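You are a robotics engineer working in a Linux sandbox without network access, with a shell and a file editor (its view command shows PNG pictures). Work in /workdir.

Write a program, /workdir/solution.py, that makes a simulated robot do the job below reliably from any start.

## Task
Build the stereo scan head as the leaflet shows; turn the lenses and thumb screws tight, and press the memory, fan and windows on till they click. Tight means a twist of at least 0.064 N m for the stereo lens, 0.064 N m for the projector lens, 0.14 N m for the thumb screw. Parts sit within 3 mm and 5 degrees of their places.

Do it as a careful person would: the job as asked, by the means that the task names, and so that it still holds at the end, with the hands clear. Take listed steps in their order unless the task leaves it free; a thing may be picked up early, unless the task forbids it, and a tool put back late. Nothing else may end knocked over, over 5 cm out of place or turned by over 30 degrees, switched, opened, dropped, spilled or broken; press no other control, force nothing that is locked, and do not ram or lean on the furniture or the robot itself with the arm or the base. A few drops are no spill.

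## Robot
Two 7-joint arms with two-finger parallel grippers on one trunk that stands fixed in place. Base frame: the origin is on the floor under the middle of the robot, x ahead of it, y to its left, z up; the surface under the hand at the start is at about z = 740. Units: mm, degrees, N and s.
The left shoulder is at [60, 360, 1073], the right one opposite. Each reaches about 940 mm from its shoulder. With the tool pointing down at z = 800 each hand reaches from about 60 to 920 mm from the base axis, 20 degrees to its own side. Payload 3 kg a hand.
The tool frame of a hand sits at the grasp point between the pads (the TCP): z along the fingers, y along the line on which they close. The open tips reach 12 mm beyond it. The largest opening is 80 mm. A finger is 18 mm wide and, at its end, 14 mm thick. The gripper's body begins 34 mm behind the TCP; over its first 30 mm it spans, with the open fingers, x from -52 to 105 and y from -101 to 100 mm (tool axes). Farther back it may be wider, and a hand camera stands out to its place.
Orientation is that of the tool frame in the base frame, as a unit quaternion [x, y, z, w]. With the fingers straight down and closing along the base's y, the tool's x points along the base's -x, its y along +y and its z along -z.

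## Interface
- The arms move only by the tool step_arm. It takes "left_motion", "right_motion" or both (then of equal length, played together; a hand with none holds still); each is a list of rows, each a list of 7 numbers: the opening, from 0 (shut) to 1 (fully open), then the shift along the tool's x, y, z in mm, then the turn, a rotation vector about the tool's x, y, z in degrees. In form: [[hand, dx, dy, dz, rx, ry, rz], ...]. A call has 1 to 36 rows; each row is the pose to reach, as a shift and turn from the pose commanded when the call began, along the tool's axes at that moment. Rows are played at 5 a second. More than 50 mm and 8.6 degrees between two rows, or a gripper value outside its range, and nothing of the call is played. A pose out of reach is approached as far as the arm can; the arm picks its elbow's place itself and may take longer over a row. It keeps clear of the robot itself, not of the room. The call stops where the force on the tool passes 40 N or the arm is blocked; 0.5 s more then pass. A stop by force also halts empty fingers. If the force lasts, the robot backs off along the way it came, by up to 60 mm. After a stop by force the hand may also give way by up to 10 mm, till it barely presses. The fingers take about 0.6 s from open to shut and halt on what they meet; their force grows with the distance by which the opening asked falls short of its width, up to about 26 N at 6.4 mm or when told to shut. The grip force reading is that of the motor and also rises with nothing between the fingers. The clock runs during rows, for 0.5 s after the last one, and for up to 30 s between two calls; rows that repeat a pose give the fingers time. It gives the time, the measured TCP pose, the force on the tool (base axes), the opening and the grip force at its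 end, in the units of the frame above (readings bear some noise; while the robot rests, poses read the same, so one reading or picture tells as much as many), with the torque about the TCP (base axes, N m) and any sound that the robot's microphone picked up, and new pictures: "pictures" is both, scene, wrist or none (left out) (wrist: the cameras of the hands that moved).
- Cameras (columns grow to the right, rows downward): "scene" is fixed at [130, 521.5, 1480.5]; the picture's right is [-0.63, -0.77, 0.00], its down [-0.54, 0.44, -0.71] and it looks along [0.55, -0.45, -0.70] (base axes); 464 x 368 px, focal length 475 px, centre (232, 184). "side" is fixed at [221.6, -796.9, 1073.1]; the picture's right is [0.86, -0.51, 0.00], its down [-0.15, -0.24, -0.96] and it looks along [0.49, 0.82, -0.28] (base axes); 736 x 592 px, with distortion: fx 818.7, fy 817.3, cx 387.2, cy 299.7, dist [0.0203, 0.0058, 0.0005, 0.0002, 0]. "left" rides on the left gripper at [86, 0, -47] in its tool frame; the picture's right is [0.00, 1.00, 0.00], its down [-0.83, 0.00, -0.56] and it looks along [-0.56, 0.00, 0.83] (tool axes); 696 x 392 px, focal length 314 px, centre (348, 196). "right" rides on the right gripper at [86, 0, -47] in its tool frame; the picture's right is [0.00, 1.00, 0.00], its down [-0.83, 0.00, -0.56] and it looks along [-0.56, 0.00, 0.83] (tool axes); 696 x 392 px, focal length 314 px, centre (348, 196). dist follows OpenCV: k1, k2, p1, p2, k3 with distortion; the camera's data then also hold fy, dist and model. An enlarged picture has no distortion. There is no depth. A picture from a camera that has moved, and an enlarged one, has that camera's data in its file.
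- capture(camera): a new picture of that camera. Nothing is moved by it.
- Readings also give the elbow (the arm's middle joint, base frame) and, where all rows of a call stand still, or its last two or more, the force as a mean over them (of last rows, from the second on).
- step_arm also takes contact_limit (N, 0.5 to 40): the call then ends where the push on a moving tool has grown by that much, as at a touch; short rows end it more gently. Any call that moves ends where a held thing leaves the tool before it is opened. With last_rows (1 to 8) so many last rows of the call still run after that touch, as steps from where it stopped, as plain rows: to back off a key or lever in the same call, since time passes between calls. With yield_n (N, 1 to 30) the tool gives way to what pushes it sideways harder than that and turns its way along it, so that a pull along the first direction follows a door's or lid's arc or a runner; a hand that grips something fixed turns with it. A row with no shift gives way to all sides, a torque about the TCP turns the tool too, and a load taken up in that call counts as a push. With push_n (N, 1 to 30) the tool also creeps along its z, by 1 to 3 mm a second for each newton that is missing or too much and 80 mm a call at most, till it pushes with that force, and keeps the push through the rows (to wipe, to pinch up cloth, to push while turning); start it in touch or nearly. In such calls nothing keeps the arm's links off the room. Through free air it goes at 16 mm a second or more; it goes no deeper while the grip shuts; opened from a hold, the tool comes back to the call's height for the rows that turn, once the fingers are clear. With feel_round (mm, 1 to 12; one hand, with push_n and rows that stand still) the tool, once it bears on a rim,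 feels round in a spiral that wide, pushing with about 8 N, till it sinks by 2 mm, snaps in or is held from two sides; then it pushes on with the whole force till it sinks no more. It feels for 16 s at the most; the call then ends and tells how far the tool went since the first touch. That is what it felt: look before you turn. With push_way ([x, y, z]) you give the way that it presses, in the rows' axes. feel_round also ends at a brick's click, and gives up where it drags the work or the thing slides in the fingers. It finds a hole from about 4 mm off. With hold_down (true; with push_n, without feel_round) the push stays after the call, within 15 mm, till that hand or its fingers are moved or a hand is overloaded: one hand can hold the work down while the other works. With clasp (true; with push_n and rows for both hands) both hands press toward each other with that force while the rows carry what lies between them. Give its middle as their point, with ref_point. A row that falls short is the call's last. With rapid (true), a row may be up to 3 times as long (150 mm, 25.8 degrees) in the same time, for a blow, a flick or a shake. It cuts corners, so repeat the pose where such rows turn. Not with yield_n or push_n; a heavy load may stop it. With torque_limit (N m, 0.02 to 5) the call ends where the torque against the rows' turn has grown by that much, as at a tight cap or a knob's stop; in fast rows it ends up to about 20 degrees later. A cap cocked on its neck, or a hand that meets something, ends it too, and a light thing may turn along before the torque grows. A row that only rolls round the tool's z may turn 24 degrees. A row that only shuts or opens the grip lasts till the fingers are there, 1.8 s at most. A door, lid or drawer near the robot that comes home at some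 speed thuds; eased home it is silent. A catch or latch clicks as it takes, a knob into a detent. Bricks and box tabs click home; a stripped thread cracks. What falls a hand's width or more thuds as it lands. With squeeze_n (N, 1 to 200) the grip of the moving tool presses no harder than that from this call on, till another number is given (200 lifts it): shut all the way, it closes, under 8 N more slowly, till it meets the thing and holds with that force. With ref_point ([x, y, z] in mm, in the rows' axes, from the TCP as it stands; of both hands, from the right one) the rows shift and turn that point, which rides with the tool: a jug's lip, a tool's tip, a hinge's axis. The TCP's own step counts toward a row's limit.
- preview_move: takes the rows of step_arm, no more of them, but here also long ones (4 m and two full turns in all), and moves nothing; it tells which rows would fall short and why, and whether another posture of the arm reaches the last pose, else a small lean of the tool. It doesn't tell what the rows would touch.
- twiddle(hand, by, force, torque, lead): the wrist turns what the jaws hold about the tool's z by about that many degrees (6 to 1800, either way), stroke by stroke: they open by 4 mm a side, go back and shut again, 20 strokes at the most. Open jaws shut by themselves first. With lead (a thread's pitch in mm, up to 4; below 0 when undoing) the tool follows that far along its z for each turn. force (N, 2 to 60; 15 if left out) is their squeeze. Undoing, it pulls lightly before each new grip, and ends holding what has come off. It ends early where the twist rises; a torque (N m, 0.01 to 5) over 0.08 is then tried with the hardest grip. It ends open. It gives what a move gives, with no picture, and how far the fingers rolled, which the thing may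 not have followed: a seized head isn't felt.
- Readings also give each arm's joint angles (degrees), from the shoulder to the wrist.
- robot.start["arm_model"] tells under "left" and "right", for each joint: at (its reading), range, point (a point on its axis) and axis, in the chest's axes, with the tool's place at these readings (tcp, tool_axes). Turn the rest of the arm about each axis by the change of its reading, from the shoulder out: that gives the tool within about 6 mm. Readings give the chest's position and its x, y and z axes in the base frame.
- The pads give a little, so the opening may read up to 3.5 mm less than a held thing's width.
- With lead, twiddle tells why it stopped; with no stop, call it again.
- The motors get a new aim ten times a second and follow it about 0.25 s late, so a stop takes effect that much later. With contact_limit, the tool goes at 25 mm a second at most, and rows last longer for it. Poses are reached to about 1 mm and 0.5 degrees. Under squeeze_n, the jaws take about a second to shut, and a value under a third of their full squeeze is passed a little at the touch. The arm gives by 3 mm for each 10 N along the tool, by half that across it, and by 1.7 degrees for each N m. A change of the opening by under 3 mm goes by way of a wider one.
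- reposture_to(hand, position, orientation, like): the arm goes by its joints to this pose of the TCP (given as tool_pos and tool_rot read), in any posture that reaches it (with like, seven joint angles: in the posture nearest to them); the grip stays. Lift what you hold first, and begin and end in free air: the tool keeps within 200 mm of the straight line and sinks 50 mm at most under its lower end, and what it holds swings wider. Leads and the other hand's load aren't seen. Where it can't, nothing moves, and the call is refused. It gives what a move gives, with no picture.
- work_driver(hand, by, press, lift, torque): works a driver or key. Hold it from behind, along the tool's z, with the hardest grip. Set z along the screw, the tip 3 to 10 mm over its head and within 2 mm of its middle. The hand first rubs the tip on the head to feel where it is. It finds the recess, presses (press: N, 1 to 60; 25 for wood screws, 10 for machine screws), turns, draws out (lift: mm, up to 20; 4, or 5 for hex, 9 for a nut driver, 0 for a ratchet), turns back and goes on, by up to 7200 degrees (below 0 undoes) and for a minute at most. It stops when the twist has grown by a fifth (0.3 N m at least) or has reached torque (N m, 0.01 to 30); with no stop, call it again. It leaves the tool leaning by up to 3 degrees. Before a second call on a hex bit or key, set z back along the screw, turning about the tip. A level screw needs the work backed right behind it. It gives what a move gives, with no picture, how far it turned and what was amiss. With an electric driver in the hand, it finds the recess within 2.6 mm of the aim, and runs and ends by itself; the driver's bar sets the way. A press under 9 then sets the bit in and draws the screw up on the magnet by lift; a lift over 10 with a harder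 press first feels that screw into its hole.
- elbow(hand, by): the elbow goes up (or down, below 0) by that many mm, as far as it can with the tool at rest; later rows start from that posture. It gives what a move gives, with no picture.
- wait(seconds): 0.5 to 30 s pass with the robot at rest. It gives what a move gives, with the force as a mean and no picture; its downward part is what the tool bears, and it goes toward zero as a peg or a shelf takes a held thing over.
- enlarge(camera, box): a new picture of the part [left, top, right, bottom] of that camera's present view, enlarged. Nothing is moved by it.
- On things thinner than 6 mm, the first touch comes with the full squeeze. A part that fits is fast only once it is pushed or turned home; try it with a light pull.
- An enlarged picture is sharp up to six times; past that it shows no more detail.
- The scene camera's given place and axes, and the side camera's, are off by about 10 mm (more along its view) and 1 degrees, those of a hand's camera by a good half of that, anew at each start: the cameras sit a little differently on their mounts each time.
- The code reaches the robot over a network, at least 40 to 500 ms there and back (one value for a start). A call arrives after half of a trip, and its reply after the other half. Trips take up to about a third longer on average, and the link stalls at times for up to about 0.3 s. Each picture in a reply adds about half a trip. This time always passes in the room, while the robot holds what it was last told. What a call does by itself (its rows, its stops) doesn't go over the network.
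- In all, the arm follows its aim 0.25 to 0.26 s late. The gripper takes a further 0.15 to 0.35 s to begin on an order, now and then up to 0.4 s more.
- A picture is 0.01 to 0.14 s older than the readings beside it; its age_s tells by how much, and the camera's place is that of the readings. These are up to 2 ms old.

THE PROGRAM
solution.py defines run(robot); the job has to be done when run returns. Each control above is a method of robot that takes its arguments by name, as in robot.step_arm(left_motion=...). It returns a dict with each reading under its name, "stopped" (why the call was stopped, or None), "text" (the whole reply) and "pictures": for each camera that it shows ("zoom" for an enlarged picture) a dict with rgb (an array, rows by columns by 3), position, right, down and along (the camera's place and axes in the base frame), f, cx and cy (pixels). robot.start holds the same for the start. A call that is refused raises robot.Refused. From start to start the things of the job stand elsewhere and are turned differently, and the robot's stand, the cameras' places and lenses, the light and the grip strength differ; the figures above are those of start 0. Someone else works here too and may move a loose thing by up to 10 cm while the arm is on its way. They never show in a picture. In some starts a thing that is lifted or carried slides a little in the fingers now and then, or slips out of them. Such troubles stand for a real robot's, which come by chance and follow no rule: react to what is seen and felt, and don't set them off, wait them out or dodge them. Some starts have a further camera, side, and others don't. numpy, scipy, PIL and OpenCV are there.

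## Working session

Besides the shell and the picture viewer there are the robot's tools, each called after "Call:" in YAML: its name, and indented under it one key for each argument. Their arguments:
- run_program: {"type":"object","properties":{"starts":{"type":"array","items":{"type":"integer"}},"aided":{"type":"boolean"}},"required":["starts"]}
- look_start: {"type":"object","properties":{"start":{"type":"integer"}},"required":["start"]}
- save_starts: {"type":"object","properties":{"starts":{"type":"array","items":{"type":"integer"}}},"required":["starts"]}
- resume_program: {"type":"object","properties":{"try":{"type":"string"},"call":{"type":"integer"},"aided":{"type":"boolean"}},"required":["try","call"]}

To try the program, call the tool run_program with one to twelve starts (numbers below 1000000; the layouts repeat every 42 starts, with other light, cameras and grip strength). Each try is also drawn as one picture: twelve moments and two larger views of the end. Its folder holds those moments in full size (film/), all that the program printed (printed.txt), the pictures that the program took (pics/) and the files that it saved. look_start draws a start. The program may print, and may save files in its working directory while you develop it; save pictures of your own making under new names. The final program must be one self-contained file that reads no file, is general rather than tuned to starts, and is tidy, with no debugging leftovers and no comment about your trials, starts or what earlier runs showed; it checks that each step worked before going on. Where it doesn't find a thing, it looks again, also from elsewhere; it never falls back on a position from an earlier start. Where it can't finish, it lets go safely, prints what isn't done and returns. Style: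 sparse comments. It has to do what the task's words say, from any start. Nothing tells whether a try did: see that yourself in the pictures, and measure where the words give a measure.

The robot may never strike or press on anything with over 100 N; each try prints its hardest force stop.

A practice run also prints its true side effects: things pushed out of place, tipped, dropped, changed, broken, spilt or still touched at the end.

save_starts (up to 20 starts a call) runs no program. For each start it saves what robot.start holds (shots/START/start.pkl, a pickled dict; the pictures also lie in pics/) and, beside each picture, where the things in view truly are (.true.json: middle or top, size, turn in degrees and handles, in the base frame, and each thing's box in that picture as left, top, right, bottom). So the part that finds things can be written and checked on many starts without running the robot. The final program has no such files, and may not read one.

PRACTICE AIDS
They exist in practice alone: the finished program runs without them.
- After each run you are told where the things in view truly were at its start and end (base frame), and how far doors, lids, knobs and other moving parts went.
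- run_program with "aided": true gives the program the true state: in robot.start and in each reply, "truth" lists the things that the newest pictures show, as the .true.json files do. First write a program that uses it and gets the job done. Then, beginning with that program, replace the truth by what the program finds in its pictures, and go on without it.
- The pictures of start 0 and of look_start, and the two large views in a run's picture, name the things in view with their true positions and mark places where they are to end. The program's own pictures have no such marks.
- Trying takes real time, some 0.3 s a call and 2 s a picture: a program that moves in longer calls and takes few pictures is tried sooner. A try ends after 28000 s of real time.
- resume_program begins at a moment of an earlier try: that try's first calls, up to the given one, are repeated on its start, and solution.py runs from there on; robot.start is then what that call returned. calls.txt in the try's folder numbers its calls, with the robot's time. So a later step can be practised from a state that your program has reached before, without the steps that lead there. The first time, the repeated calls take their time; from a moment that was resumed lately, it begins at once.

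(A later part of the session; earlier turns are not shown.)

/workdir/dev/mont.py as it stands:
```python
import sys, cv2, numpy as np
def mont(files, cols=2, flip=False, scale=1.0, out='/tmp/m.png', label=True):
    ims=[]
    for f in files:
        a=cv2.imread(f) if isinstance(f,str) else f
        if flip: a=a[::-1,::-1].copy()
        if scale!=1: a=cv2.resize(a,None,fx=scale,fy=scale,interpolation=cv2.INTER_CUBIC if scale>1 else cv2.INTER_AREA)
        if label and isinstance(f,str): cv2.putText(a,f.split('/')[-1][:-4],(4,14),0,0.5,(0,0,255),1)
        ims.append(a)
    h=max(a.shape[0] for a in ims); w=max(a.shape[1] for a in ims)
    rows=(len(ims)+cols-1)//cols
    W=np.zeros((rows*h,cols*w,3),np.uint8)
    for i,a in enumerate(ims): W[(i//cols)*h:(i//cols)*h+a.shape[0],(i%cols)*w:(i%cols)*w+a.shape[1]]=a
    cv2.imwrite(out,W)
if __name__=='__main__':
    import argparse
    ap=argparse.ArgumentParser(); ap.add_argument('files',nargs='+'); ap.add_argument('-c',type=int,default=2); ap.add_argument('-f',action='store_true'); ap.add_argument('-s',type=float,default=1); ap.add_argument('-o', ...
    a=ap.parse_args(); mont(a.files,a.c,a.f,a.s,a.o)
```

Call:
run_program:
  starts: [62,63,64,65,66,67,68,69,70,71,72,73]

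```text
start 62: the program ran to its end; ended at 1430 s after 478 calls; force stops 0; side effects: none; picture: runs/038_start62/film.png
truly, at the start (base frame, mm): scanner chassis middle [686.0, -10.0, 782.0], turned -92.0 degrees; processor board middle [688.0, 293.0, 746.0], turned -80.0 degrees; copper heat sink middle [564.0, 153.0, 750.0], turned -120.0 degrees; camera module middle [564.0, -234.0, 756.0], turned -100.0 degrees; camera module middle [568.0, -308.0, 756.0], turned -62.0 degrees; pattern projector middle [537.0, -407.0, 755.0], turned -109.0 degrees; stripe slide middle [759.0, -404.0, 748.0], turned -72.0 degrees; texture camera middle [832.0, -264.0, 768.0], turned -70.0 degrees; drying cartridge middle [621.0, -412.0, 755.0], turned -95.0 degrees; scanner cover middle [818.0, -28.0, 776.0], turned -100.0 degrees; cooling fan middle [531.0, 220.0, 746.0], turned -123.0 degrees; memory module middle [810.0, 223.0, 770.0], turned -96.0 degrees; stereo lens middle [696.0, -246.0, 757.0], turned -83.0 degrees; stereo lens middle [639.0, -279.0, 757.0], turned -89.0 degrees; projector lens middle [756.0, -253.0, 757.0], turned -60.0 degrees; thumb screw middle [818.0, 298.0, 758.0], turned -96.0 degrees
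truly, at the end (base frame, mm): scanner chassis middle [686.0, -10.0, 782.0], turned -92.0 degrees; processor board middle [688.0, 51.0, 771.0], turned -92.0 degrees; copper heat sink middle [689.0, 64.0, 779.0], turned -92.0 degrees; camera module middle [690.0, 114.0, 772.0], turned -92.0 degrees; camera module middle [682.0, -135.0, 772.0], turned -90.0 degrees; pattern projector middle [685.0, -28.0, 771.0], turned -91.0 degrees; stripe slide middle [685.0, -28.0, 787.0], turned -90.0 degrees; texture camera middle [684.0, -68.0, 784.0], turned -92.0 degrees; drying cartridge middle [683.0, -99.0, 771.0], turned -67.0 degrees; scanner cover middle [687.0, -10.0, 792.0], turned -92.0 degrees; cooling fan middle [689.0, 64.0, 791.0], turned -92.0 degrees; memory module middle [688.0, 29.0, 778.0], turned -92.0 degrees; stereo lens middle [690.0, 114.0, 801.0], turned -56.0 degrees; stereo lens middle [682.0, -135.0, 801.0], turned -75.0 degrees; projector lens middle [685.0, -28.0, 797.0], turned -59.0 degrees; thumb screw middle [691.0, 160.0, 829.0], turned -146.0 degrees
Looking again, because the thumb screw has left the fingers.
16 Trouble('there is no way to grip the thumb screw')

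start 63: the program ran to its end; ended at 1822 s after 614 calls; force stops 0; side effects: none; picture: runs/038_start63/film.png
truly, at the start (base frame, mm): scanner chassis middle [662.0, -3.0, 782.0], turned -94.0 degrees; processor board middle [677.0, 308.0, 746.0], turned -113.0 degrees; copper heat sink middle [573.0, 228.0, 750.0], turned -110.0 degrees; camera module middle [514.0, -154.0, 756.0], turned -98.0 degrees; camera module middle [552.0, -323.0, 756.0], turned -65.0 degrees; pattern projector middle [580.0, -397.0, 755.0], turned -78.0 degrees; stripe slide middle [640.0, -423.0, 748.0], turned -67.0 degrees; texture camera middle [708.0, -292.0, 768.0], turned -99.0 degrees; drying cartridge middle [870.0, -339.0, 755.0], turned -120.0 degrees; scanner cover middle [816.0, 17.0, 776.0], turned -80.0 degrees; cooling fan middle [602.0, 334.0, 746.0], turned -98.0 degrees; memory module middle [842.0, 296.0, 770.0], turned -76.0 degrees; stereo lens middle [564.0, -154.0, 757.0], turned -78.0 degrees; stereo lens middle [649.0, -278.0, 757.0], turned -79.0 degrees; projector lens middle [801.0, -216.0, 757.0], turned -65.0 degrees; thumb screw middle [823.0, 369.0, 758.0], turned -76.0 degrees
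truly, at the end (base frame, mm): scanner chassis middle [662.0, -4.0, 782.0], turned -93.0 degrees; processor board middle [666.0, 58.0, 771.0], turned -93.0 degrees; copper heat sink middle [667.0, 71.0, 779.0], turned -93.0 degrees; camera module middle [670.0, 121.0, 772.0], turned -92.0 degrees; camera module middle [655.0, -128.0, 772.0], turned -93.0 degrees; pattern projector middle [661.0, -21.0, 771.0], turned -93.0 degrees; stripe slide middle [661.0, -22.0, 787.0], turned -91.0 degrees; texture camera middle [659.0, -61.0, 784.0], turned -93.0 degrees; drying cartridge middle [657.0, -92.0, 771.0], turned 176.0 degrees; scanner cover middle [662.0, -4.0, 792.0], turned -93.0 degrees; cooling fan middle [667.0, 71.0, 791.0], turned -93.0 degrees; memory module middle [665.0, 37.0, 778.0], turned -93.0 degrees; stereo lens middle [670.0, 121.0, 801.0], turned -80.0 degrees; stereo lens middle [655.0, -128.0, 801.0], turned -52.0 degrees; projector lens middle [661.0, -21.0, 797.0], turned -51.0 degrees; thumb screw middle [672.0, 166.0, 829.0], turned -135.0 degrees

start 64: the program ran to its end; ended at 1960 s after 636 calls; force stops 0; side effects: none; picture: runs/038_start64/film.png
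truly, at the start (base frame, mm): scanner chassis middle [643.0, 0.0, 782.0], turned -90.0 degrees; processor board middle [682.0, 273.0, 746.0], turned -76.0 degrees; copper heat sink middle [593.0, 249.0, 750.0], turned -115.0 degrees; camera module middle [535.0, -161.0, 756.0], turned -81.0 degrees; camera module middle [605.0, -230.0, 756.0], turned -99.0 degrees; pattern projector middle [613.0, -413.0, 755.0], turned -82.0 degrees; stripe slide middle [763.0, -307.0, 748.0], turned -64.0 degrees; texture camera middle [785.0, -183.0, 768.0], turned -95.0 degrees; drying cartridge middle [800.0, -356.0, 755.0], turned -98.0 degrees; scanner cover middle [783.0, 32.0, 776.0], turned -86.0 degrees; cooling fan middle [541.0, 319.0, 746.0], turned -92.0 degrees; memory module middle [849.0, 295.0, 770.0], turned -89.0 degrees; stereo lens middle [670.0, -260.0, 757.0], turned -109.0 degrees; stereo lens middle [536.0, -245.0, 757.0], turned -59.0 degrees; projector lens middle [800.0, -228.0, 757.0], turned -83.0 degrees; thumb screw middle [848.0, 371.0, 758.0], turned -89.0 degrees
truly, at the end (base frame, mm): scanner chassis middle [643.0, -1.0, 782.0], turned -90.0 degrees; processor board middle [643.0, 62.0, 771.0], turned -90.0 degrees; copper heat sink middle [644.0, 74.0, 779.0], turned -90.0 degrees; camera module middle [644.0, 124.0, 772.0], turned -90.0 degrees; camera module middle [642.0, -126.0, 772.0], turned -90.0 degrees; pattern projector middle [643.0, -18.0, 771.0], turned -90.0 degrees; stripe slide middle [643.0, -18.0, 787.0], turned -89.0 degrees; texture camera middle [643.0, -59.0, 784.0], turned -91.0 degrees; drying cartridge middle [643.0, -89.0, 771.0], turned -69.0 degrees; scanner cover middle [643.0, 0.0, 792.0], turned -90.0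 degrees; cooling fan middle [644.0, 74.0, 791.0], turned -90.0 degrees; memory module middle [643.0, 40.0, 779.0], turned -91.0 degrees; stereo lens middle [642.0, -126.0, 801.0], turned -94.0 degrees; stereo lens middle [644.0, 124.0, 801.0], turned -29.0 degrees; projector lens middle [643.0, -18.0, 797.0], turned -81.0 degrees; thumb screw middle [644.0, 169.0, 829.0], turned -139.0 degrees

start 65: the program ran to its end; ended at 2056 s after 621 calls; force stops 0; side effects: none; picture: runs/038_start65/film.png
truly, at the start (base frame, mm): scanner chassis middle [648.0, -1.0, 782.0], turned -84.0 degrees; processor board middle [665.0, 304.0, 746.0], turned -73.0 degrees; copper heat sink middle [554.0, 214.0, 750.0], turned -78.0 degrees; camera module middle [603.0, -236.0, 756.0], turned -105.0 degrees; camera module middle [651.0, -330.0, 756.0], turned -73.0 degrees; pattern projector middle [568.0, -386.0, 755.0], turned -88.0 degrees; stripe slide middle [760.0, -380.0, 748.0], turned -95.0 degrees; texture camera middle [797.0, -347.0, 768.0], turned -93.0 degrees; drying cartridge middle [722.0, -266.0, 755.0], turned -100.0 degrees; scanner cover middle [830.0, -35.0, 776.0], turned -81.0 degrees; cooling fan middle [573.0, 326.0, 746.0], turned -65.0 degrees; memory module middle [816.0, 231.0, 770.0], turned -106.0 degrees; stereo lens middle [539.0, -161.0, 757.0], turned -95.0 degrees; stereo lens middle [659.0, -276.0, 757.0], turned -104.0 degrees; projector lens middle [812.0, -270.0, 757.0], turned -63.0 degrees; thumb screw middle [836.0, 304.0, 758.0], turned -106.0 degrees
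truly, at the end (base frame, mm): scanner chassis middle [648.0, -2.0, 782.0], turned -83.0 degrees; processor board middle [641.0, 60.0, 771.0], turned -83.0 degrees; copper heat sink middle [639.0, 73.0, 779.0], turned -83.0 degrees; camera module middle [634.0, 123.0, 772.0], turned -83.0 degrees; camera module middle [663.0, -126.0, 772.0], turned -83.0 degrees; pattern projector middle [650.0, -19.0, 771.0], turned -83.0 degrees; stripe slide middle [650.0, -19.0, 787.0], turned -84.0 degrees; texture camera middle [655.0, -60.0, 784.0], turned -83.0 degrees; drying cartridge middle [659.0, -90.0, 771.0], turned -79.0 degrees; scanner cover middle [648.0, -1.0, 792.0], turned -83.0 degrees; cooling fan middle [639.0, 73.0, 791.0], turned -83.0 degrees; memory module middle [643.0, 38.0, 779.0], turned -83.0 degrees; stereo lens middle [634.0, 123.0, 801.0], turned -69.0 degrees; stereo lens middle [663.0, -126.0, 801.0], turned -98.0 degrees; projector lens middle [650.0, -19.0, 797.0], turned -24.0 degrees; thumb screw middle [628.0, 167.0, 829.0], turned -156.0 degrees
Gripping anew, because the texture camera has slid in the fingers.

start 66: the program ran to its end; ended at 1930 s after 679 calls; force stops 0; side effects: none; picture: runs/038_start66/film.png
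truly, at the start (base frame, mm): scanner chassis middle [647.0, -2.0, 782.0], turned -93.0 degrees; processor board middle [750.0, 215.0, 746.0], turned -98.0 degrees; copper heat sink middle [556.0, 131.0, 750.0], turned -124.0 degrees; camera module middle [608.0, -258.0, 756.0], turned -76.0 degrees; camera module middle [623.0, -363.0, 756.0], turned -111.0 degrees; pattern projector middle [657.0, -431.0, 755.0], turned -85.0 degrees; stripe slide middle [784.0, -370.0, 748.0], turned -104.0 degrees; texture camera middle [775.0, -327.0, 768.0], turned -68.0 degrees; drying cartridge middle [729.0, -314.0, 755.0], turned -127.0 degrees; scanner cover middle [818.0, -45.0, 776.0], turned -86.0 degrees; cooling fan middle [655.0, 245.0, 746.0], turned -62.0 degrees; memory module middle [819.0, 230.0, 770.0], turned -95.0 degrees; stereo lens middle [680.0, -265.0, 757.0], turned -94.0 degrees; stereo lens middle [746.0, -271.0, 757.0], turned -86.0 degrees; projector lens middle [738.0, -220.0, 757.0], turned -67.0 degrees; thumb screw middle [826.0, 305.0, 758.0], turned -95.0 degrees
truly, at the end (base frame, mm): scanner chassis middle [647.0, -3.0, 782.0], turned -93.0 degrees; processor board middle [650.0, 60.0, 771.0], turned -93.0 degrees; copper heat sink middle [651.0, 73.0, 779.0], turned -93.0 degrees; camera module middle [653.0, 122.0, 772.0], turned -93.0 degrees; camera module middle [640.0, -127.0, 772.0], turned -93.0 degrees; pattern projector middle [646.0, -21.0, 771.0], turned -92.0 degrees; stripe slide middle [646.0, -21.0, 787.0], turned -92.0 degrees; texture camera middle [644.0, -61.0, 784.0], turned -93.0 degrees; drying cartridge middle [642.0, -91.0, 771.0], turned -40.0 degrees; scanner cover middle [646.0, -3.0, 792.0], turned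 -93.0 degrees; cooling fan middle [651.0, 73.0, 791.0], turned -93.0 degrees; memory module middle [649.0, 38.0, 779.0], turned -93.0 degrees; stereo lens middle [653.0, 122.0, 801.0], turned -67.0 degrees; stereo lens middle [640.0, -127.0, 801.0], turned -75.0 degrees; projector lens middle [646.0, -21.0, 797.0], turned -9.0 degrees; thumb screw middle [655.0, 167.0, 829.0], turned -156.0 degrees
Looking again, because the heat sink is not where it was.

start 67: the program ran to its end; ended at 3768 s after 1012 calls; force stops 0; side effects: none; picture: runs/038_start67/film.png
truly, at the start (base frame, mm): scanner chassis middle [681.0, 28.0, 782.0], turned -94.0 degrees; processor board middle [651.0, 283.0, 746.0], turned -84.0 degrees; copper heat sink middle [580.0, 193.0, 750.0], turned -111.0 degrees; camera module middle [580.0, -108.0, 756.0], turned -120.0 degrees; camera module middle [673.0, -338.0, 756.0], turned -97.0 degrees; pattern projector middle [533.0, -276.0, 755.0], turned -91.0 degrees; stripe slide middle [564.0, -415.0, 748.0], turned -89.0 degrees; texture camera middle [824.0, -306.0, 768.0], turned -70.0 degrees; drying cartridge middle [675.0, -421.0, 755.0], turned -56.0 degrees; scanner cover middle [793.0, -27.0, 776.0], turned -93.0 degrees; cooling fan middle [544.0, 256.0, 746.0], turned -109.0 degrees; memory module middle [869.0, 198.0, 770.0], turned -117.0 degrees; stereo lens middle [648.0, -216.0, 757.0], turned -81.0 degrees; stereo lens middle [674.0, -282.0, 757.0], turned -98.0 degrees; projector lens middle [747.0, -248.0, 757.0], turned -99.0 degrees; thumb screw middle [904.0, 266.0, 758.0], turned -117.0 degrees
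truly, at the end (base frame, mm): scanner chassis middle [681.0, 28.0, 782.0], turned -94.0 degrees; processor board middle [685.0, 90.0, 771.0], turned -94.0 degrees; copper heat sink middle [686.0, 103.0, 779.0], turned -93.0 degrees; camera module middle [690.0, 153.0, 772.0], turned -93.0 degrees; camera module middle [673.0, -97.0, 772.0], turned -93.0 degrees; pattern projector middle [680.0, 10.0, 771.0], turned -93.0 degrees; stripe slide middle [680.0, 10.0, 787.0], turned -92.0 degrees; texture camera middle [677.0, -30.0, 784.0], turned -94.0 degrees; drying cartridge middle [675.0, -61.0, 771.0], turned -30.0 degrees; scanner cover middle [681.0, 28.0, 792.0], turned -94.0 degrees; cooling fan middle [686.0, 103.0, 791.0], turned -93.0 degrees; memory module middle [684.0, 68.0, 778.0], turned -94.0 degrees; stereo lens middle [690.0, 153.0, 801.0], turned -68.0 degrees; stereo lens middle [673.0, -97.0, 801.0], turned -84.0 degrees; projector lens middle [680.0, 10.0, 797.0], turned -84.0 degrees; thumb screw middle [693.0, 197.0, 829.0], turned 137.0 degrees
Looking again, because the pattern projector has left the fingers.
Looking again, because the thumb screw has left the fingers.
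16 Trouble('the thumb screw is nowhere to be seen')

start 68: the program ran to its end; ended at 1975 s after 678 calls; force stops 0; side effects: none; picture: runs/038_start68/film.png
truly, at the start (base frame, mm): scanner chassis middle [689.0, -15.0, 782.0], turned -83.0 degrees; processor board middle [679.0, 278.0, 746.0], turned -89.0 degrees; copper heat sink middle [567.0, 175.0, 750.0], turned -69.0 degrees; camera module middle [589.0, -135.0, 756.0], turned -64.0 degrees; camera module middle [619.0, -253.0, 756.0], turned -57.0 degrees; pattern projector middle [601.0, -427.0, 755.0], turned -120.0 degrees; stripe slide middle [785.0, -422.0, 748.0], turned -110.0 degrees; texture camera middle [667.0, -335.0, 768.0], turned -92.0 degrees; drying cartridge middle [733.0, -330.0, 755.0], turned -93.0 degrees; scanner cover middle [841.0, -17.0, 776.0], turned -92.0 degrees; cooling fan middle [558.0, 255.0, 746.0], turned -94.0 degrees; memory module middle [902.0, 274.0, 770.0], turned -58.0 degrees; stereo lens middle [690.0, -259.0, 757.0], turned -60.0 degrees; stereo lens middle [542.0, -234.0, 757.0], turned -93.0 degrees; projector lens middle [816.0, -253.0, 757.0], turned -108.0 degrees; thumb screw middle [862.0, 339.0, 758.0], turned -58.0 degrees
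truly, at the end (base frame, mm): scanner chassis middle [690.0, -15.0, 782.0], turned -83.0 degrees; processor board middle [682.0, 47.0, 771.0], turned -83.0 degrees; copper heat sink middle [680.0, 60.0, 779.0], turned -83.0 degrees; camera module middle [675.0, 109.0, 772.0], turned -82.0 degrees; camera module middle [706.0, -139.0, 772.0], turned -83.0 degrees; pattern projector middle [692.0, -33.0, 771.0], turned -83.0 degrees; stripe slide middle [693.0, -32.0, 787.0], turned -83.0 degrees; texture camera middle [697.0, -72.0, 784.0], turned -83.0 degrees; drying cartridge middle [701.0, -103.0, 771.0], turned -55.0 degrees; scanner cover middle [690.0, -15.0, 792.0], turned -83.0 degrees; cooling fan middle [680.0, 60.0, 791.0], turned -83.0 degrees; memory module middle [685.0, 25.0, 779.0], turned -83.0 degrees; stereo lens middle [675.0, 109.0, 801.0], turned -38.0 degrees; stereo lens middle [706.0, -139.0, 801.0], turned -87.0 degrees; projector lens middle [692.0, -33.0, 797.0], turned -99.0 degrees; thumb screw middle [669.0, 153.0, 829.0], turned -128.0 degrees
Looking again, because the heat sink is not where it was.
Looking again, because the stripe slide has left the fingers.

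start 69: the program ran to its end; ended at 2147 s after 712 calls; force stops 0; side effects: none; picture: runs/038_start69/film.png
truly, at the start (base frame, mm): scanner chassis middle [705.0, 10.0, 782.0], turned -88.0 degrees; processor board middle [692.0, 287.0, 746.0], turned -105.0 degrees; copper heat sink middle [520.0, 167.0, 750.0], turned -69.0 degrees; camera module middle [669.0, -309.0, 756.0], turned -66.0 degrees; camera module middle [522.0, -201.0, 756.0], turned -63.0 degrees; pattern projector middle [551.0, -415.0, 755.0], turned -96.0 degrees; stripe slide middle [754.0, -329.0, 748.0], turned -92.0 degrees; texture camera middle [813.0, -332.0, 768.0], turned -65.0 degrees; drying cartridge middle [857.0, -384.0, 755.0], turned -72.0 degrees; scanner cover middle [840.0, -25.0, 776.0], turned -96.0 degrees; cooling fan middle [590.0, 264.0, 746.0], turned -94.0 degrees; memory module middle [846.0, 218.0, 770.0], turned -103.0 degrees; stereo lens middle [594.0, -177.0, 757.0], turned -60.0 degrees; stereo lens middle [689.0, -246.0, 757.0], turned -121.0 degrees; projector lens middle [820.0, -249.0, 757.0], turned -99.0 degrees; thumb screw middle [863.0, 292.0, 758.0], turned -103.0 degrees
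truly, at the end (base frame, mm): scanner chassis middle [705.0, 9.0, 782.0], turned -88.0 degrees; processor board middle [703.0, 71.0, 771.0], turned -88.0 degrees; copper heat sink middle [703.0, 85.0, 779.0], turned -88.0 degrees; camera module middle [709.0, -116.0, 772.0], turned -88.0 degrees; camera module middle [702.0, 134.0, 772.0], turned -89.0 degrees; pattern projector middle [706.0, -8.0, 771.0], turned -88.0 degrees; stripe slide middle [706.0, -8.0, 787.0], turned -86.0 degrees; texture camera middle [707.0, -48.0, 784.0], turned -88.0 degrees; drying cartridge middle [708.0, -79.0, 771.0], turned -115.0 degrees; scanner cover middle [705.0, 9.0, 792.0], turned -88.0 degrees; cooling fan middle [703.0, 85.0, 791.0], turned -88.0 degrees; memory module middle [704.0, 50.0, 779.0], turned -88.0 degrees; stereo lens middle [702.0, 134.0, 801.0], turned -14.0 degrees; stereo lens middle [709.0, -116.0, 801.0], turned -120.0 degrees; projector lens middle [706.0, -8.0, 797.0], turned -111.0 degrees; thumb screw middle [710.0, -161.0, 829.0], turned -157.0 degrees

start 70: the program ran to its end; ended at 2184 s after 681 calls; force stops 0; side effects: none; picture: runs/038_start70/film.png
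truly, at the start (base frame, mm): scanner chassis middle [718.0, 18.0, 782.0], turned -92.0 degrees; processor board middle [684.0, 284.0, 746.0], turned -92.0 degrees; copper heat sink middle [566.0, 170.0, 750.0], turned -96.0 degrees; camera module middle [621.0, -184.0, 756.0], turned -111.0 degrees; camera module middle [683.0, -343.0, 756.0], turned -81.0 degrees; pattern projector middle [657.0, -433.0, 755.0], turned -71.0 degrees; stripe slide middle [761.0, -417.0, 748.0], turned -117.0 degrees; texture camera middle [738.0, -331.0, 768.0], turned -105.0 degrees; drying cartridge middle [715.0, -423.0, 755.0], turned -111.0 degrees; scanner cover middle [854.0, 2.0, 776.0], turned -93.0 degrees; cooling fan middle [571.0, 282.0, 746.0], turned -56.0 degrees; memory module middle [815.0, 268.0, 770.0], turned -83.0 degrees; stereo lens middle [571.0, -170.0, 757.0], turned -94.0 degrees; stereo lens middle [661.0, -259.0, 757.0], turned -117.0 degrees; projector lens middle [801.0, -276.0, 757.0], turned -87.0 degrees; thumb screw middle [806.0, 344.0, 758.0], turned -83.0 degrees
truly, at the end (base frame, mm): scanner chassis middle [718.0, 17.0, 782.0], turned -92.0 degrees; processor board middle [720.0, 79.0, 771.0], turned -92.0 degrees; copper heat sink middle [720.0, 93.0, 779.0], turned -92.0 degrees; camera module middle [723.0, 142.0, 772.0], turned -91.0 degrees; camera module middle [714.0, -108.0, 772.0], turned -91.0 degrees; pattern projector middle [718.0, -1.0, 771.0], turned -92.0 degrees; stripe slide middle [718.0, -1.0, 787.0], turned -91.0 degrees; texture camera middle [716.0, -41.0, 784.0], turned -92.0 degrees; drying cartridge middle [715.0, -72.0, 771.0], turned -80.0 degrees; scanner cover middle [719.0, 17.0, 792.0], turned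 -92.0 degrees; cooling fan middle [720.0, 93.0, 791.0], turned -92.0 degrees; memory module middle [719.0, 57.0, 779.0], turned -92.0 degrees; stereo lens middle [723.0, 142.0, 801.0], turned -64.0 degrees; stereo lens middle [714.0, -108.0, 801.0], turned -118.0 degrees; projector lens middle [718.0, -1.0, 797.0], turned -73.0 degrees; thumb screw middle [712.0, -153.0, 829.0], turned -145.0 degrees
Looking again, because the drying cartridge has left the fingers.
Looking again, because the red window is not where it was.

start 71: the program ran to its end; ended at 1778 s after 607 calls; force stops 0; side effects: none; picture: runs/038_start71/film.png
truly, at the start (base frame, mm): scanner chassis middle [652.0, 17.0, 782.0], turned -80.0 degrees; processor board middle [679.0, 298.0, 746.0], turned -83.0 degrees; copper heat sink middle [605.0, 254.0, 750.0], turned -77.0 degrees; camera module middle [530.0, -146.0, 756.0], turned -63.0 degrees; camera module middle [538.0, -224.0, 756.0], turned -87.0 degrees; pattern projector middle [530.0, -420.0, 755.0], turned -90.0 degrees; stripe slide middle [694.0, -363.0, 748.0], turned -81.0 degrees; texture camera middle [812.0, -305.0, 768.0], turned -76.0 degrees; drying cartridge middle [708.0, -419.0, 755.0], turned -116.0 degrees; scanner cover middle [846.0, -25.0, 776.0], turned -91.0 degrees; cooling fan middle [575.0, 326.0, 746.0], turned -75.0 degrees; memory module middle [770.0, 202.0, 770.0], turned -127.0 degrees; stereo lens middle [668.0, -245.0, 757.0], turned -100.0 degrees; stereo lens middle [643.0, -332.0, 757.0], turned -106.0 degrees; projector lens middle [760.0, -191.0, 757.0], turned -111.0 degrees; thumb screw middle [816.0, 262.0, 758.0], turned -127.0 degrees
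truly, at the end (base frame, mm): scanner chassis middle [653.0, 16.0, 782.0], turned -80.0 degrees; processor board middle [641.0, 78.0, 771.0], turned -80.0 degrees; copper heat sink middle [639.0, 90.0, 779.0], turned -80.0 degrees; camera module middle [630.0, 140.0, 772.0], turned -79.0 degrees; camera module middle [675.0, -106.0, 772.0], turned -79.0 degrees; pattern projector middle [656.0, -1.0, 771.0], turned -79.0 degrees; stripe slide middle [656.0, -1.0, 787.0], turned -78.0 degrees; texture camera middle [663.0, -40.0, 784.0], turned -79.0 degrees; drying cartridge middle [669.0, -71.0, 771.0], turned -76.0 degrees; scanner cover middle [653.0, 16.0, 792.0], turned -80.0 degrees; cooling fan middle [639.0, 90.0, 791.0], turned -80.0 degrees; memory module middle [645.0, 56.0, 779.0], turned -79.0 degrees; stereo lens middle [630.0, 140.0, 801.0], turned -74.0 degrees; stereo lens middle [675.0, -106.0, 801.0], turned -81.0 degrees; projector lens middle [656.0, -1.0, 797.0], turned -39.0 degrees; thumb screw middle [622.0, 184.0, 829.0], turned -144.0 degrees

start 72: the program ran to its end; ended at 2119 s after 697 calls; force stops 0; side effects: none; picture: runs/038_start72/film.png
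truly, at the start (base frame, mm): scanner chassis middle [669.0, 7.0, 782.0], turned -81.0 degrees; processor board middle [545.0, 155.0, 746.0], turned -93.0 degrees; copper heat sink middle [544.0, 235.0, 750.0], turned -124.0 degrees; camera module middle [535.0, -186.0, 756.0], turned -77.0 degrees; camera module middle [566.0, -269.0, 756.0], turned -112.0 degrees; pattern projector middle [567.0, -430.0, 755.0], turned -117.0 degrees; stripe slide middle [574.0, -363.0, 748.0], turned -71.0 degrees; texture camera middle [740.0, -333.0, 768.0], turned -68.0 degrees; drying cartridge middle [696.0, -348.0, 755.0], turned -112.0 degrees; scanner cover middle [821.0, 37.0, 776.0], turned -81.0 degrees; cooling fan middle [624.0, 333.0, 746.0], turned -86.0 degrees; memory module middle [883.0, 287.0, 770.0], turned -78.0 degrees; stereo lens middle [566.0, -118.0, 757.0], turned -121.0 degrees; stereo lens middle [685.0, -278.0, 757.0], turned -103.0 degrees; projector lens middle [763.0, -268.0, 757.0], turned -100.0 degrees; thumb screw middle [867.0, 362.0, 758.0], turned -78.0 degrees
truly, at the end (base frame, mm): scanner chassis middle [668.0, 7.0, 782.0], turned -82.0 degrees; processor board middle [659.0, 68.0, 771.0], turned -82.0 degrees; copper heat sink middle [657.0, 81.0, 779.0], turned -82.0 degrees; camera module middle [650.0, 130.0, 772.0], turned -81.0 degrees; camera module middle [687.0, -117.0, 772.0], turned -81.0 degrees; pattern projector middle [671.0, -11.0, 771.0], turned -81.0 degrees; stripe slide middle [671.0, -11.0, 787.0], turned -82.0 degrees; texture camera middle [677.0, -50.0, 784.0], turned -82.0 degrees; drying cartridge middle [681.0, -81.0, 771.0], turned -59.0 degrees; scanner cover middle [668.0, 7.0, 792.0], turned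 -82.0 degrees; cooling fan middle [657.0, 81.0, 791.0], turned -81.0 degrees; memory module middle [662.0, 46.0, 778.0], turned -81.0 degrees; stereo lens middle [650.0, 130.0, 801.0], turned -96.0 degrees; stereo lens middle [687.0, -117.0, 801.0], turned -99.0 degrees; projector lens middle [671.0, -11.0, 797.0], turned -75.0 degrees; thumb screw middle [644.0, 175.0, 829.0], turned -144.0 degrees
Looking again, because the stereo lens is not where it was.

start 73: the program ran to its end; ended at 1973 s after 690 calls; force stops 0; side effects: none; picture: runs/038_start73/film.png
truly, at the start (base frame, mm): scanner chassis middle [649.0, 0.0, 782.0], turned -97.0 degrees; processor board middle [649.0, 315.0, 746.0], turned -88.0 degrees; copper heat sink middle [540.0, 241.0, 750.0], turned -68.0 degrees; camera module middle [552.0, -264.0, 756.0], turned -101.0 degrees; camera module middle [627.0, -340.0, 756.0], turned -71.0 degrees; pattern projector middle [587.0, -418.0, 755.0], turned -67.0 degrees; stripe slide middle [533.0, -383.0, 748.0], turned -124.0 degrees; texture camera middle [780.0, -326.0, 768.0], turned -102.0 degrees; drying cartridge middle [684.0, -300.0, 755.0], turned -79.0 degrees; scanner cover middle [841.0, -83.0, 776.0], turned -104.0 degrees; cooling fan middle [595.0, 229.0, 746.0], turned -106.0 degrees; memory module middle [814.0, 182.0, 770.0], turned -63.0 degrees; stereo lens middle [553.0, -189.0, 757.0], turned -62.0 degrees; stereo lens middle [644.0, -246.0, 757.0], turned -61.0 degrees; projector lens middle [735.0, -233.0, 757.0], turned -100.0 degrees; thumb screw middle [779.0, 250.0, 758.0], turned -63.0 degrees
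truly, at the end (base frame, mm): scanner chassis middle [649.0, -1.0, 782.0], turned -97.0 degrees; processor board middle [656.0, 61.0, 771.0], turned -97.0 degrees; copper heat sink middle [658.0, 74.0, 779.0], turned -96.0 degrees; camera module middle [664.0, 123.0, 772.0], turned -96.0 degrees; camera module middle [636.0, -125.0, 772.0], turned -96.0 degrees; pattern projector middle [648.0, -19.0, 771.0], turned -97.0 degrees; stripe slide middle [648.0, -18.0, 787.0], turned -97.0 degrees; texture camera middle [643.0, -58.0, 784.0], turned -96.0 degrees; drying cartridge middle [639.0, -89.0, 771.0], turned -25.0 degrees; scanner cover middle [649.0, -1.0, 792.0], turned -96.0 degrees; cooling fan middle [658.0, 74.0, 791.0], turned -96.0 degrees; memory module middle [654.0, 39.0, 779.0], turned -96.0 degrees; stereo lens middle [664.0, 123.0, 801.0], turned -37.0 degrees; stereo lens middle [636.0, -125.0, 801.0], turned -54.0 degrees; projector lens middle [648.0, -19.0, 797.0], turned -16.0 degrees; thumb screw middle [669.0, 168.0, 829.0], turned -115.0 degrees
Looking again, because the camera module has left the fingers.
```

```bash
cd /workdir; for s in 62 67; do echo == $s; awk '/checkpoint left screw/{p=1} p' runs/038_start$s/log.txt | sed -E 's/ j=[-0-9,]*//; s/  +/ /g' | cut -c1-190 | grep -v "fit #" | head -60; done
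```

```text
== 62
== checkpoint left screw call 453
right screw / thumb screw final left 5.18 [-1.52 -0.88 30.88] (array([-9.17, -4. , 0. ]), -66.42967394280784) 7 21.20 None
 #454 step_arm l 15 t=1377 p=[812.9 260.5 821.7] F=[-0.3 0.6 0.7] M=-0.010 g=0 w=35.5 
 #456 step_arm l 10 {'contact_limit': 8} t=1380 p=[811.9 260.3 777.5] F=[ 1.2 -0.6 0.1] M=-0.010 g=0 w=35.5 
 #457 step_arm l 4 t=1382 p=[813. 259.8 777.4] F=[-0.1 0. 0.4] M=0.030 g=0 w=35.5 
 #458 step_arm l 3 t=1384 p=[813. 259.8 777.3] F=[0. 0. 0.5] M=-0.010 g=37 w=20.3 
 in hand 0.77
 #460 step_arm l 7 {'contact_limit': 10} t=1386 p=[813.2 259.6 801.2] F=[ 0.1 -0.1 -0.6] M=-0.030 g=37 w=20.3 
 #461 step_arm l 27 t=1391 p=[718.5 -57. 895.3] F=[-0.8 -1. -0.7] M=0.030 g=28 w=0.0 heard: thud | stopped in row 21 (left hand): the held thing left the tool; the commanded pose is now the 
LOST the thumb screw has left the fingers
 #462 step_arm l 3 t=1392 p=[719.5 -54.1 894.9] F=[-0.5 -0.1 0.1] M=-0.030 g=0 w=10.0 
 #463 step_arm l 7 t=1394 p=[719.8 -54. 934.9] F=[ 0. 0.4 -0.3] M=0.000 g=0 w=10.0 
== checkpoint seek call 463
 #464 step_arm l 14 t=1398 p=[ 478.6 429.2 1031.4] F=[-0.9 -0.1 0.2] M=-0.010 g=0 w=10.0 
 #465 step_arm r 17 t=1402 p=[719. -56.6 933.2] F=[-0.1 -0.3 0.2] M=0.020 g=0 w=80.0 
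 #467 step_arm r 9 t=1405 p=[ 718.1 -104.5 927.2] F=[ 0.3 -0.5 -1.5] M=0.010 g=0 w=80.0 
 #469 step_arm r 16 t=1409 p=[764.1 -57.5 926.2] F=[0.1 0.5 0.9] M=0.030 g=0 w=80.0 
 place thumb screw 0.54 [760.75 37.67 748. ]
 #471 step_arm r 21 t=1416 p=[ 515.8 -383.4 1017. ] F=[-0.4 0.3 1.1] M=0.020 g=0 w=80.0 
 #472 step_arm r 5 t=1417 p=[ 479.9 -430.2 1031. ] F=[ 0.6 -0.4 0.5] M=-0.040 g=0 w=80.0 
 #473 step_arm l 28 t=1424 p=[781.5 72.7 830.3] F=[1.1 0.7 0.3] M=0.000 g=0 w=79.8 
 #475 step_arm l 18 t=1428 p=[737.8 38.2 838. ] F=[ 0. -0.2 -0.2] M=-0.040 g=0 w=79.8 
 #477 step_arm l 6 t=1430 p=[770.3 37.8 840.7] F=[ 0. 0.2 -0.7] M=0.000 g=0 w=79.8 
 sighting thumb screw 0.68 0.96 [759.49 39.05 765.52] 178.58
 picture s478 accepted
== checkpoint route call 478
Traceback (most recent call last):
 File "solution.py", line 2352, in run
 job.fit_part(step); save(job, step.name)
 ~~~~~~~~~~~~^^^^^^
 File "solution.py", line 2219, in fit_part
 if self.advance(thing, step, goal):
 ~~~~~~~~~~~~^^^^^^^^^^^^^^^^^^^
 File "solution.py", line 2193, in advance
 self.target, way = self.route(thing, goal)
 ~~~~~~~~~~^^^^^^^^^^^^^
 File "solution.py", line 2303, in _saved_route
 return _route(self, thing, goal)
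 File "solution.py", line 1875, in route
 raise Trouble(f'there is no way to grip the {thing.kind.name}')
<run_path>.Trouble: there is no way to grip the thumb screw

== 67
== checkpoint left screw call 487
right screw / thumb screw final left 7.68 [ 1.79 -1.79 29.42] (array([ 4.6 , -14.28, 0. ]), 17.846371527864935) 7 21.20 None
 #488 step_arm l 26 t=1464 p=[883.2 230.8 819.9] F=[-0.2 0.6 0.2] M=-0.050 g=0 w=35.7 
 #490 step_arm l 10 {'contact_limit': 8} t=1467 p=[882.6 229.7 775.4] F=[0.2 0.5 0.5] M=0.020 g=0 w=35.7 
 #491 step_arm l 4 t=1469 p=[883.3 229.2 775.2] F=[-0.1 0.6 -0.1] M=0.000 g=0 w=35.7 
 #492 step_arm l 3 t=1470 p=[883.2 229.2 775.1] F=[ 0.3 -0.3 0.2] M=0.020 g=39 w=20.4 
 in hand 0.82
 #494 step_arm l 7 {'contact_limit': 10} t=1472 p=[883. 228.6 799.7] F=[-0.1 0.6 -0.6] M=-0.020 g=39 w=20.4 
 #495 step_arm l 26 t=1475 p=[858.6 187.6 893.5] F=[ 0.2 -1.3 0.5] M=0.020 g=30 w=0.1 stopped in row 8 (left hand): the held thing left the tool; the commanded pose is now the measured one
LOST the thumb screw has left the fingers
 #496 step_arm l 3 t=1476 p=[858.8 188.7 893.7] F=[-0.1 0.7 0.2] M=-0.010 g=0 w=9.9 
 #497 step_arm l 6 t=1478 p=[858.8 187.5 933.7] F=[0.1 0.1 1. ] M=-0.020 g=0 w=9.9 
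== checkpoint seek call 497
 #498 step_arm l 7 t=1480 p=[815.2 188.4 926.4] F=[-0.1 0.1 -0.2] M=0.010 g=0 w=80.2 
 #500 step_arm l 8 t=1482 p=[821.5 211.2 927. ] F=[-0.7 -0.8 0.4] M=-0.020 g=0 w=80.2 
 #502 step_arm l 25 t=1488 p=[860.8 187.7 932.8] F=[ 0.3 0.6 -0.2] M=0.020 g=0 w=80.2 
 place thumb screw 0.31 [734.65 188.12 742. ]
 #504 step_arm l 10 t=1493 p=[744.3 188.2 834.3] F=[-0.1 -0.5 0.8] M=0.010 g=0 w=80.2 
 #506 step_arm l 14 t=1496 p=[755.2 224.2 825.4] F=[-0.5 -0.4 -0.9] M=0.010 g=0 w=80.2 
 #508 step_arm l 22 t=1501 p=[747.3 208.7 862.6] F=[ 0.6 -0.8 0.6] M=-0.020 g=0 w=80.2 
 #509 step_arm l 7 t=1503 p=[746.3 208.4 832.6] F=[ 0.8 0.3 -0.6] M=0.010 g=0 w=80.2 
 sighting thumb screw 0.24 0.91 [744.81 173.53 762.02] 124.94
 picture s510 rejected
 #511 step_arm l 29 t=1529 p=[734. 152.2 850.1] F=[-0.2 0.4 0.4] M=0.000 g=0 w=80.2 
 #513 step_arm l 16 t=1533 p=[769.9 195.1 843.5] F=[ 0.3 -1. 1. ] M=-0.010 g=0 w=80.2 
 #515 step_arm l 10 t=1536 p=[744. 174.5 852.4] F=[0. 0.3 0. ] M=0.020 g=0 w=80.2 
 sighting thumb screw 0.34 0.94 [709.56 134.25 750.32] 84.62
 picture s516 rejected
 place thumb screw 0.23 [728.65 128.12 742. ]
 #517 step_arm l 5 t=1565 p=[746.1 128.6 832.9] F=[ 0.3 -0.6 -0.5] M=0.010 g=0 w=80.2 
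 #519 step_arm l 11 t=1568 p=[764.1 148. 825.6] F=[ 0.4 -0.4 0. ] M=0.000 g=0 w=80.2 
 sighting thumb screw 0.31 0.92 [744.19 102.65 760.19] 113.13
 picture s520 rejected
 #521 step_arm l 6 t=1586 p=[767.7 124.3 841.5] F=[-0.9 1. -0.5] M=-0.020 g=0 w=80.2 
 #523 step_arm l 19 t=1591 p=[744.4 84.7 848. ] F=[-0.7 0. -0.8] M=-0.030 g=0 w=80.2 
 #525 step_arm l 24 t=1596 p=[744.4 123.6 848.4] F=[-0.3 -0.5 1.3] M=0.040 g=0 w=80.2 
 sighting thumb screw 0.21 0.94 [725.1 87.26 769.98] 161.01
 picture s526 rejected
 place thumb screw 0.22 [734.65 200.12 772. ]
 #527 step_arm l 28 t=1621 p=[734.3 177.9 861.9] F=[ 0.6 -0.4 -0.6] M=0.000 g=0 w=80.2 
 #529 step_arm l 10 t=1624 p=[735.5 241.6 855.2] F=[0.7 0.2 0.6] M=-0.040 g=0 w=80.2 
 #531 step_arm l 13 t=1627 p=[769.3 220.4 855.8] F=[ 0.8 -0.4 -0.2] M=0.020 g=0 w=80.2 
 sighting thumb screw 0.37 0.92 [729.92 215.93 766.17] 155.27
 picture s532 rejected
 #533 step_arm l 4 t=1645 p=[767.9 233.2 845.5] F=[-0.9 -0.5 0.5] M=0.030 g=0 w=80.2 
 #535 step_arm l 13 t=1649 p=[732.2 253.6 846. ] F=[-0.4 0.2 0.2] M=-0.030 g=0 w=80.2 
 #537 step_arm l 14 t=1652 p=[743.8 191.6 852. ] F=[ 0.8 -0.7 0.6] M=0.060 g=0 w=80.2 
 sighting thumb screw 0.23 0.95 [717.94 209.26 740.41] 50.21
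 picture s538 rejected
 place thumb screw 0.21 [734.65 158.12 754. ]
 #539 step_arm l 19 t=1677 p=[753.9 169.4 844. ] F=[-0.1 0. 0.7] M=-0.010 g=0 w=80.2 
 #541 step_arm l 22 t=1682 p=[735. 166.8 846.6] F=[-0.4 -0.8 0.5] M=0.010 g=0 w=80.2 
 #543 step_arm l 18 t=1687 p=[744.7 158.2 847.1] F=[-0.4 -0.3 0.6] M=0.010 g=0 w=80.2 
 sighting thumb screw 0.41 0.95 [711.23 156. 751.3 ] 77.56
 picture s544 rejected
 #545 step_arm l 4 t=1706 p=[738.7 148. 854.9] F=[ 0.3 -0.3 -0.4] M=-0.030 g=0 w=80.2 
 #547 step_arm l 11 t=1709 p=[763.3 168.2 845.5] F=[-0.4 -0.1 0.6] M=0.010 g=0 w=80.2 
 #549 step_arm l 16 t=1713 p=[729.5 125.5 852.9] F=[1. 0.1 0. ] M=0.010 g=0 w=80.2 
 sighting thumb screw 0.32 0.85 [745.46 159.38 752.78] 100.93
 picture s550 rejected
```

```bash
cd /workdir; ls runs/038_start62/film runs/038_start67/film; awk '/checkpoint seek call 497/{p=1} p' runs/038_start67/log.txt | grep -E "place|sighting" | cut -c1-90 | awk '{printf "%s\n", $0}' | sed 's/thumb screw//; s/  */ /g' | tr '\n' ';'; python3 dev/mont.py runs/038_start62/s478.jpg -c 1 -s 1.5
```

```text
runs/038_start62/film:
00_0s.png
01_45s.png
02_120s.png
03_158s.png
04_221s.png
05_311s.png
06_444s.png
07_641s.png
08_893s.png
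09_1044s.png
10_1220s.png
11_1430s.png

runs/038_start67/film:
00_0s.png
01_56s.png
02_192s.png
03_314s.png
04_493s.png
05_963s.png
06_1186s.png
07_1649s.png
08_2062s.png
09_2548s.png
10_3507s.png
11_3768s.png
 place 0.31 [734.65 188.12 742. ]; sighting 0.24 0.91 [744.81 173.53 762.02] 124.94; sighting 0.34 0.94 [709.56 134.25 750.32] 84.62; place 0.23 [728.65 128.12 742. ]; sighting 0.31 0.92 [744.19 102.65 760.19] 113.13; sighting 0.21 0.94 [725.1 87.26 769.98] 161.01; place 0.22 [734.65 200.12 772. ]; sighting 0.37 0.92 [729.92 215.93 766.17] 155.27; sighting 0.23 0.95 [717.94 209.26 740.41] 50.21; place 0.21 [734.65 158.12 754. ]; sighting 0.41 0.95 [711.23 156. 751.3 ] 77.56; sighting 0.32 0.85 [745.46 159.38 752.78] 100.93; place 0.29 [730. 142. 742.]; place 0.27 [736. 172. 754.]; place 0.26 [730. 34. 766.]; sighting 0.27 0.89 [734.61 7.42 766.77] 127.24; sighting 0.22 0.90 [721.92 14.62 771.25] 173.46; place 0.25 [730. 112. 754.]; sighting 0.41 0.88 [707.26 98.71 755.67] 77.13; sighting 0.15 0.91 [725.24 102.33 769.47] 164.82; place 0.25 [716. 226. 742.]; sighting 0.28 0.89 [722.89 217.93 766.22] 133.46; sighting 0.28 0.95 [704.51 211.21 756.18] 76.64; place 0.22 [728. 244. 766.]; sighting 0.29 0.94 [731.4 213.57 768.79] 170.39; sighting 0.26 0.89 [714.57 222.6 768.47] 159.09; place 0.21 [680. 226. 742.]; sighting 0.21 0.86 [692.64 226.55 762.52] 131.52; sighting 0.24 0.89 [708.97 222.6 768.07] 136.10; place 0.19 [812. 388. 742.]; sighting 0.25 0.91 [785.7 387.2 770.8] 161.86; sighting 0.24 0.89 [791.43 391.16 770.92] 161.17; place 0.18 [480. 122. 742.]; sighting 0.12 0.87 [470.77 106.83 738.34] 27.78; sighting 0.08 0.78 [475.05 99.54 766.21] 164.01; place 0.17 [720. 20. 820.]; sighting 0.27 0.92 [738.69 10.62 799.09] 145.43; sighting 0.24 0.94 [720.74 -18.02 779.49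] 170.60; place 0.16 [648. 50. 802.]; sighting 0.36 0.66 [658.57 40.68 807.2 ] 127.33; place 0.16 [720. 2. 790.]; sighting 0.24 0.94 [722.59 4.8 770.19] 159.20; sighting 0.21 0.89 [722.87 -17.4 778.54] 171.52; place 0.31 [ 904. -244. 742.]; sighting 0.19 0.85 [ 899.73 -243.21 763.82] 149.68; place 0.29 [ 898. -274. 754.]; sighting 0.24 0.89 [ 905.82 -293.84 764.01] 160.62; place 0.27 [ 712. -130. 742.]; sighting 0.25 0.92 [ 727.12 -105.45 766.79] 132.96; sighting 0.17 0.93 [ 710.58 -131.33 769.63] 172.00; place 0.27 [718. -76. 748.]; sighting 0.20 0.93 [733.92 -86.29 758.85] 117.76; place 0.26 [690. 238. 754.]; place 0.22 [720. 226. 742.]; place 0.19 [480. 364. 742.]; sighting 0.17 0.85 [468.11 355.84 764.59] 176.80; place 0.19 [702. 598. 754.]; sighting 0.24 0.86 [730.61 644.13 748.14] 65.85; sighting 0.13 0.84 [762.8 611.85 744.44] 43.78; place 0.20 [ 480. -164. 748.]; sighting 0.10 0.82 [ 474.02 -140.43 766.04] 173.80; sighting 0.09 0.82 [ 474.33 -122.64 764.39] 175.17; place 0.19 [ 648. -164. 748.]; sighting 0.27 0.84 [ 639.51 -172.6 763.15] 131.57; sighting 0.24 0.87 [ 653.87 -162.88 768.12] 140.08; place 0.18 [ 672. -170. 796.]; sighting 0.22 0.93 [ 665.46 -177.7 775.06] 151.15; sighting 0.28 0.92 [ 657.77 -162.92 767.21] 159.34; place 0.16 [648. 4. 796.]; sighting 0.28 0.72 [646.06 24.98 794.4 ] 98.04; place 0.41 [746. 608. 748.]; sighting 0.15 0.85 [787.36 610.69 743.59] 38.46; sighting 0.22 0.89 [769.77 614.24 762.19] 130.52; place 0.31 [776. 620. 742.]; sighting 0.17 0.87 [771.15 624.33 766.79] 134.81; sighting 0.20 0.89 [779.71 634.03 763.7 ] 124.16; place 0.27 [656. 608. 742.]; sighting 0.14 0.84 [616.1 598.21 741.11] 63.80; sighting 0.16 0.85 [602.44 604.71 738.61] 21.57; place 0.26 [620. 602. 742.]; sighting 0.15 0.85 [589.01 600.61 738.69] 51.26; sighting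 0.16 0.89 [588.53 623.02 765.48] 140.72; place 0.42 [ 908. -298. 748.]; sighting 0.22 0.92 [ 905.02 -291.09 765.09] 176.79; sighting 0.22 0.90 [ 906.58 -289.23 764.85] 171.33; place 0.28 [ 686. -628. 754.]; sighting 0.20 0.90 [ 688.94 -605.9 742.47] 25.84; sighting 0.23 0.89 [ 703.93 -599.59 738.83] 37.46; place 0.27 [ 938. -286. 754.]; sighting 0.20 0.89 [ 908.15 -294.04 764.81] 171.43; sighting 0.21 0.92 [ 906.88 -292.98 765.05] 172.62; place 0.27 [ 902. -262. 742.]; place 0.29 [ 744. -604. 754.]; sighting 0.27 0.92 [ 742.84 -596.29 743.57] 38.48; place 0.28 [ 618. -616. 754.]; sighting 0.20 0.89 [ 628.4 -597.54 746.53] 40.60; sighting 0.27 0.86 [ 660.17 -594.47 743.09] 38.13; place 0.27 [ 756. -634. 742.]; sighting 0.27 0.89 [ 758. -648.62 774.56] 154.33; sighting 0.27 0.88 [ 765.66 -658.69 770.23] 141.05; place 0.21 [ 600. -640. 742.]; sighting 0.25 0.88 [ 575.22 -618.62 763.88] 167.29; sighting 0.25 0.88 [ 566.23 -607.36 765.04] 179.64; place 0.42 [ 764. -608. 754.]; sighting 0.28 0.91 [ 777.83 -628.4 765.55] 163.35; sighting 0.24 0.90 [ 768.34 -637.65 766.22] 139.74; place 0.38 [ 584. -608. 754.]; sighting 0.20 0.90 [ 570.98 -603.04 765.61] 169.72; sighting 0.20 0.92 [ 561.58 -635.03 764.27] 169.72; place 0.37 [ 764. -656. 742.]; sighting 0.24 0.89 [ 768.22 -666.57 767.7 ] 165.82; sighting 0.24 0.89 [ 774.98 -664.76 768.83] 146.47; place 0.31 [ 740. -686. 742.]; sighting 0.23 0.90 [ 736.15 -669.53 767.25] 141.43; sighting 0.23 0.90 [ 754.19 -675.29 764.35] 144.76; place = self.sight(arm, step, spin);
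```

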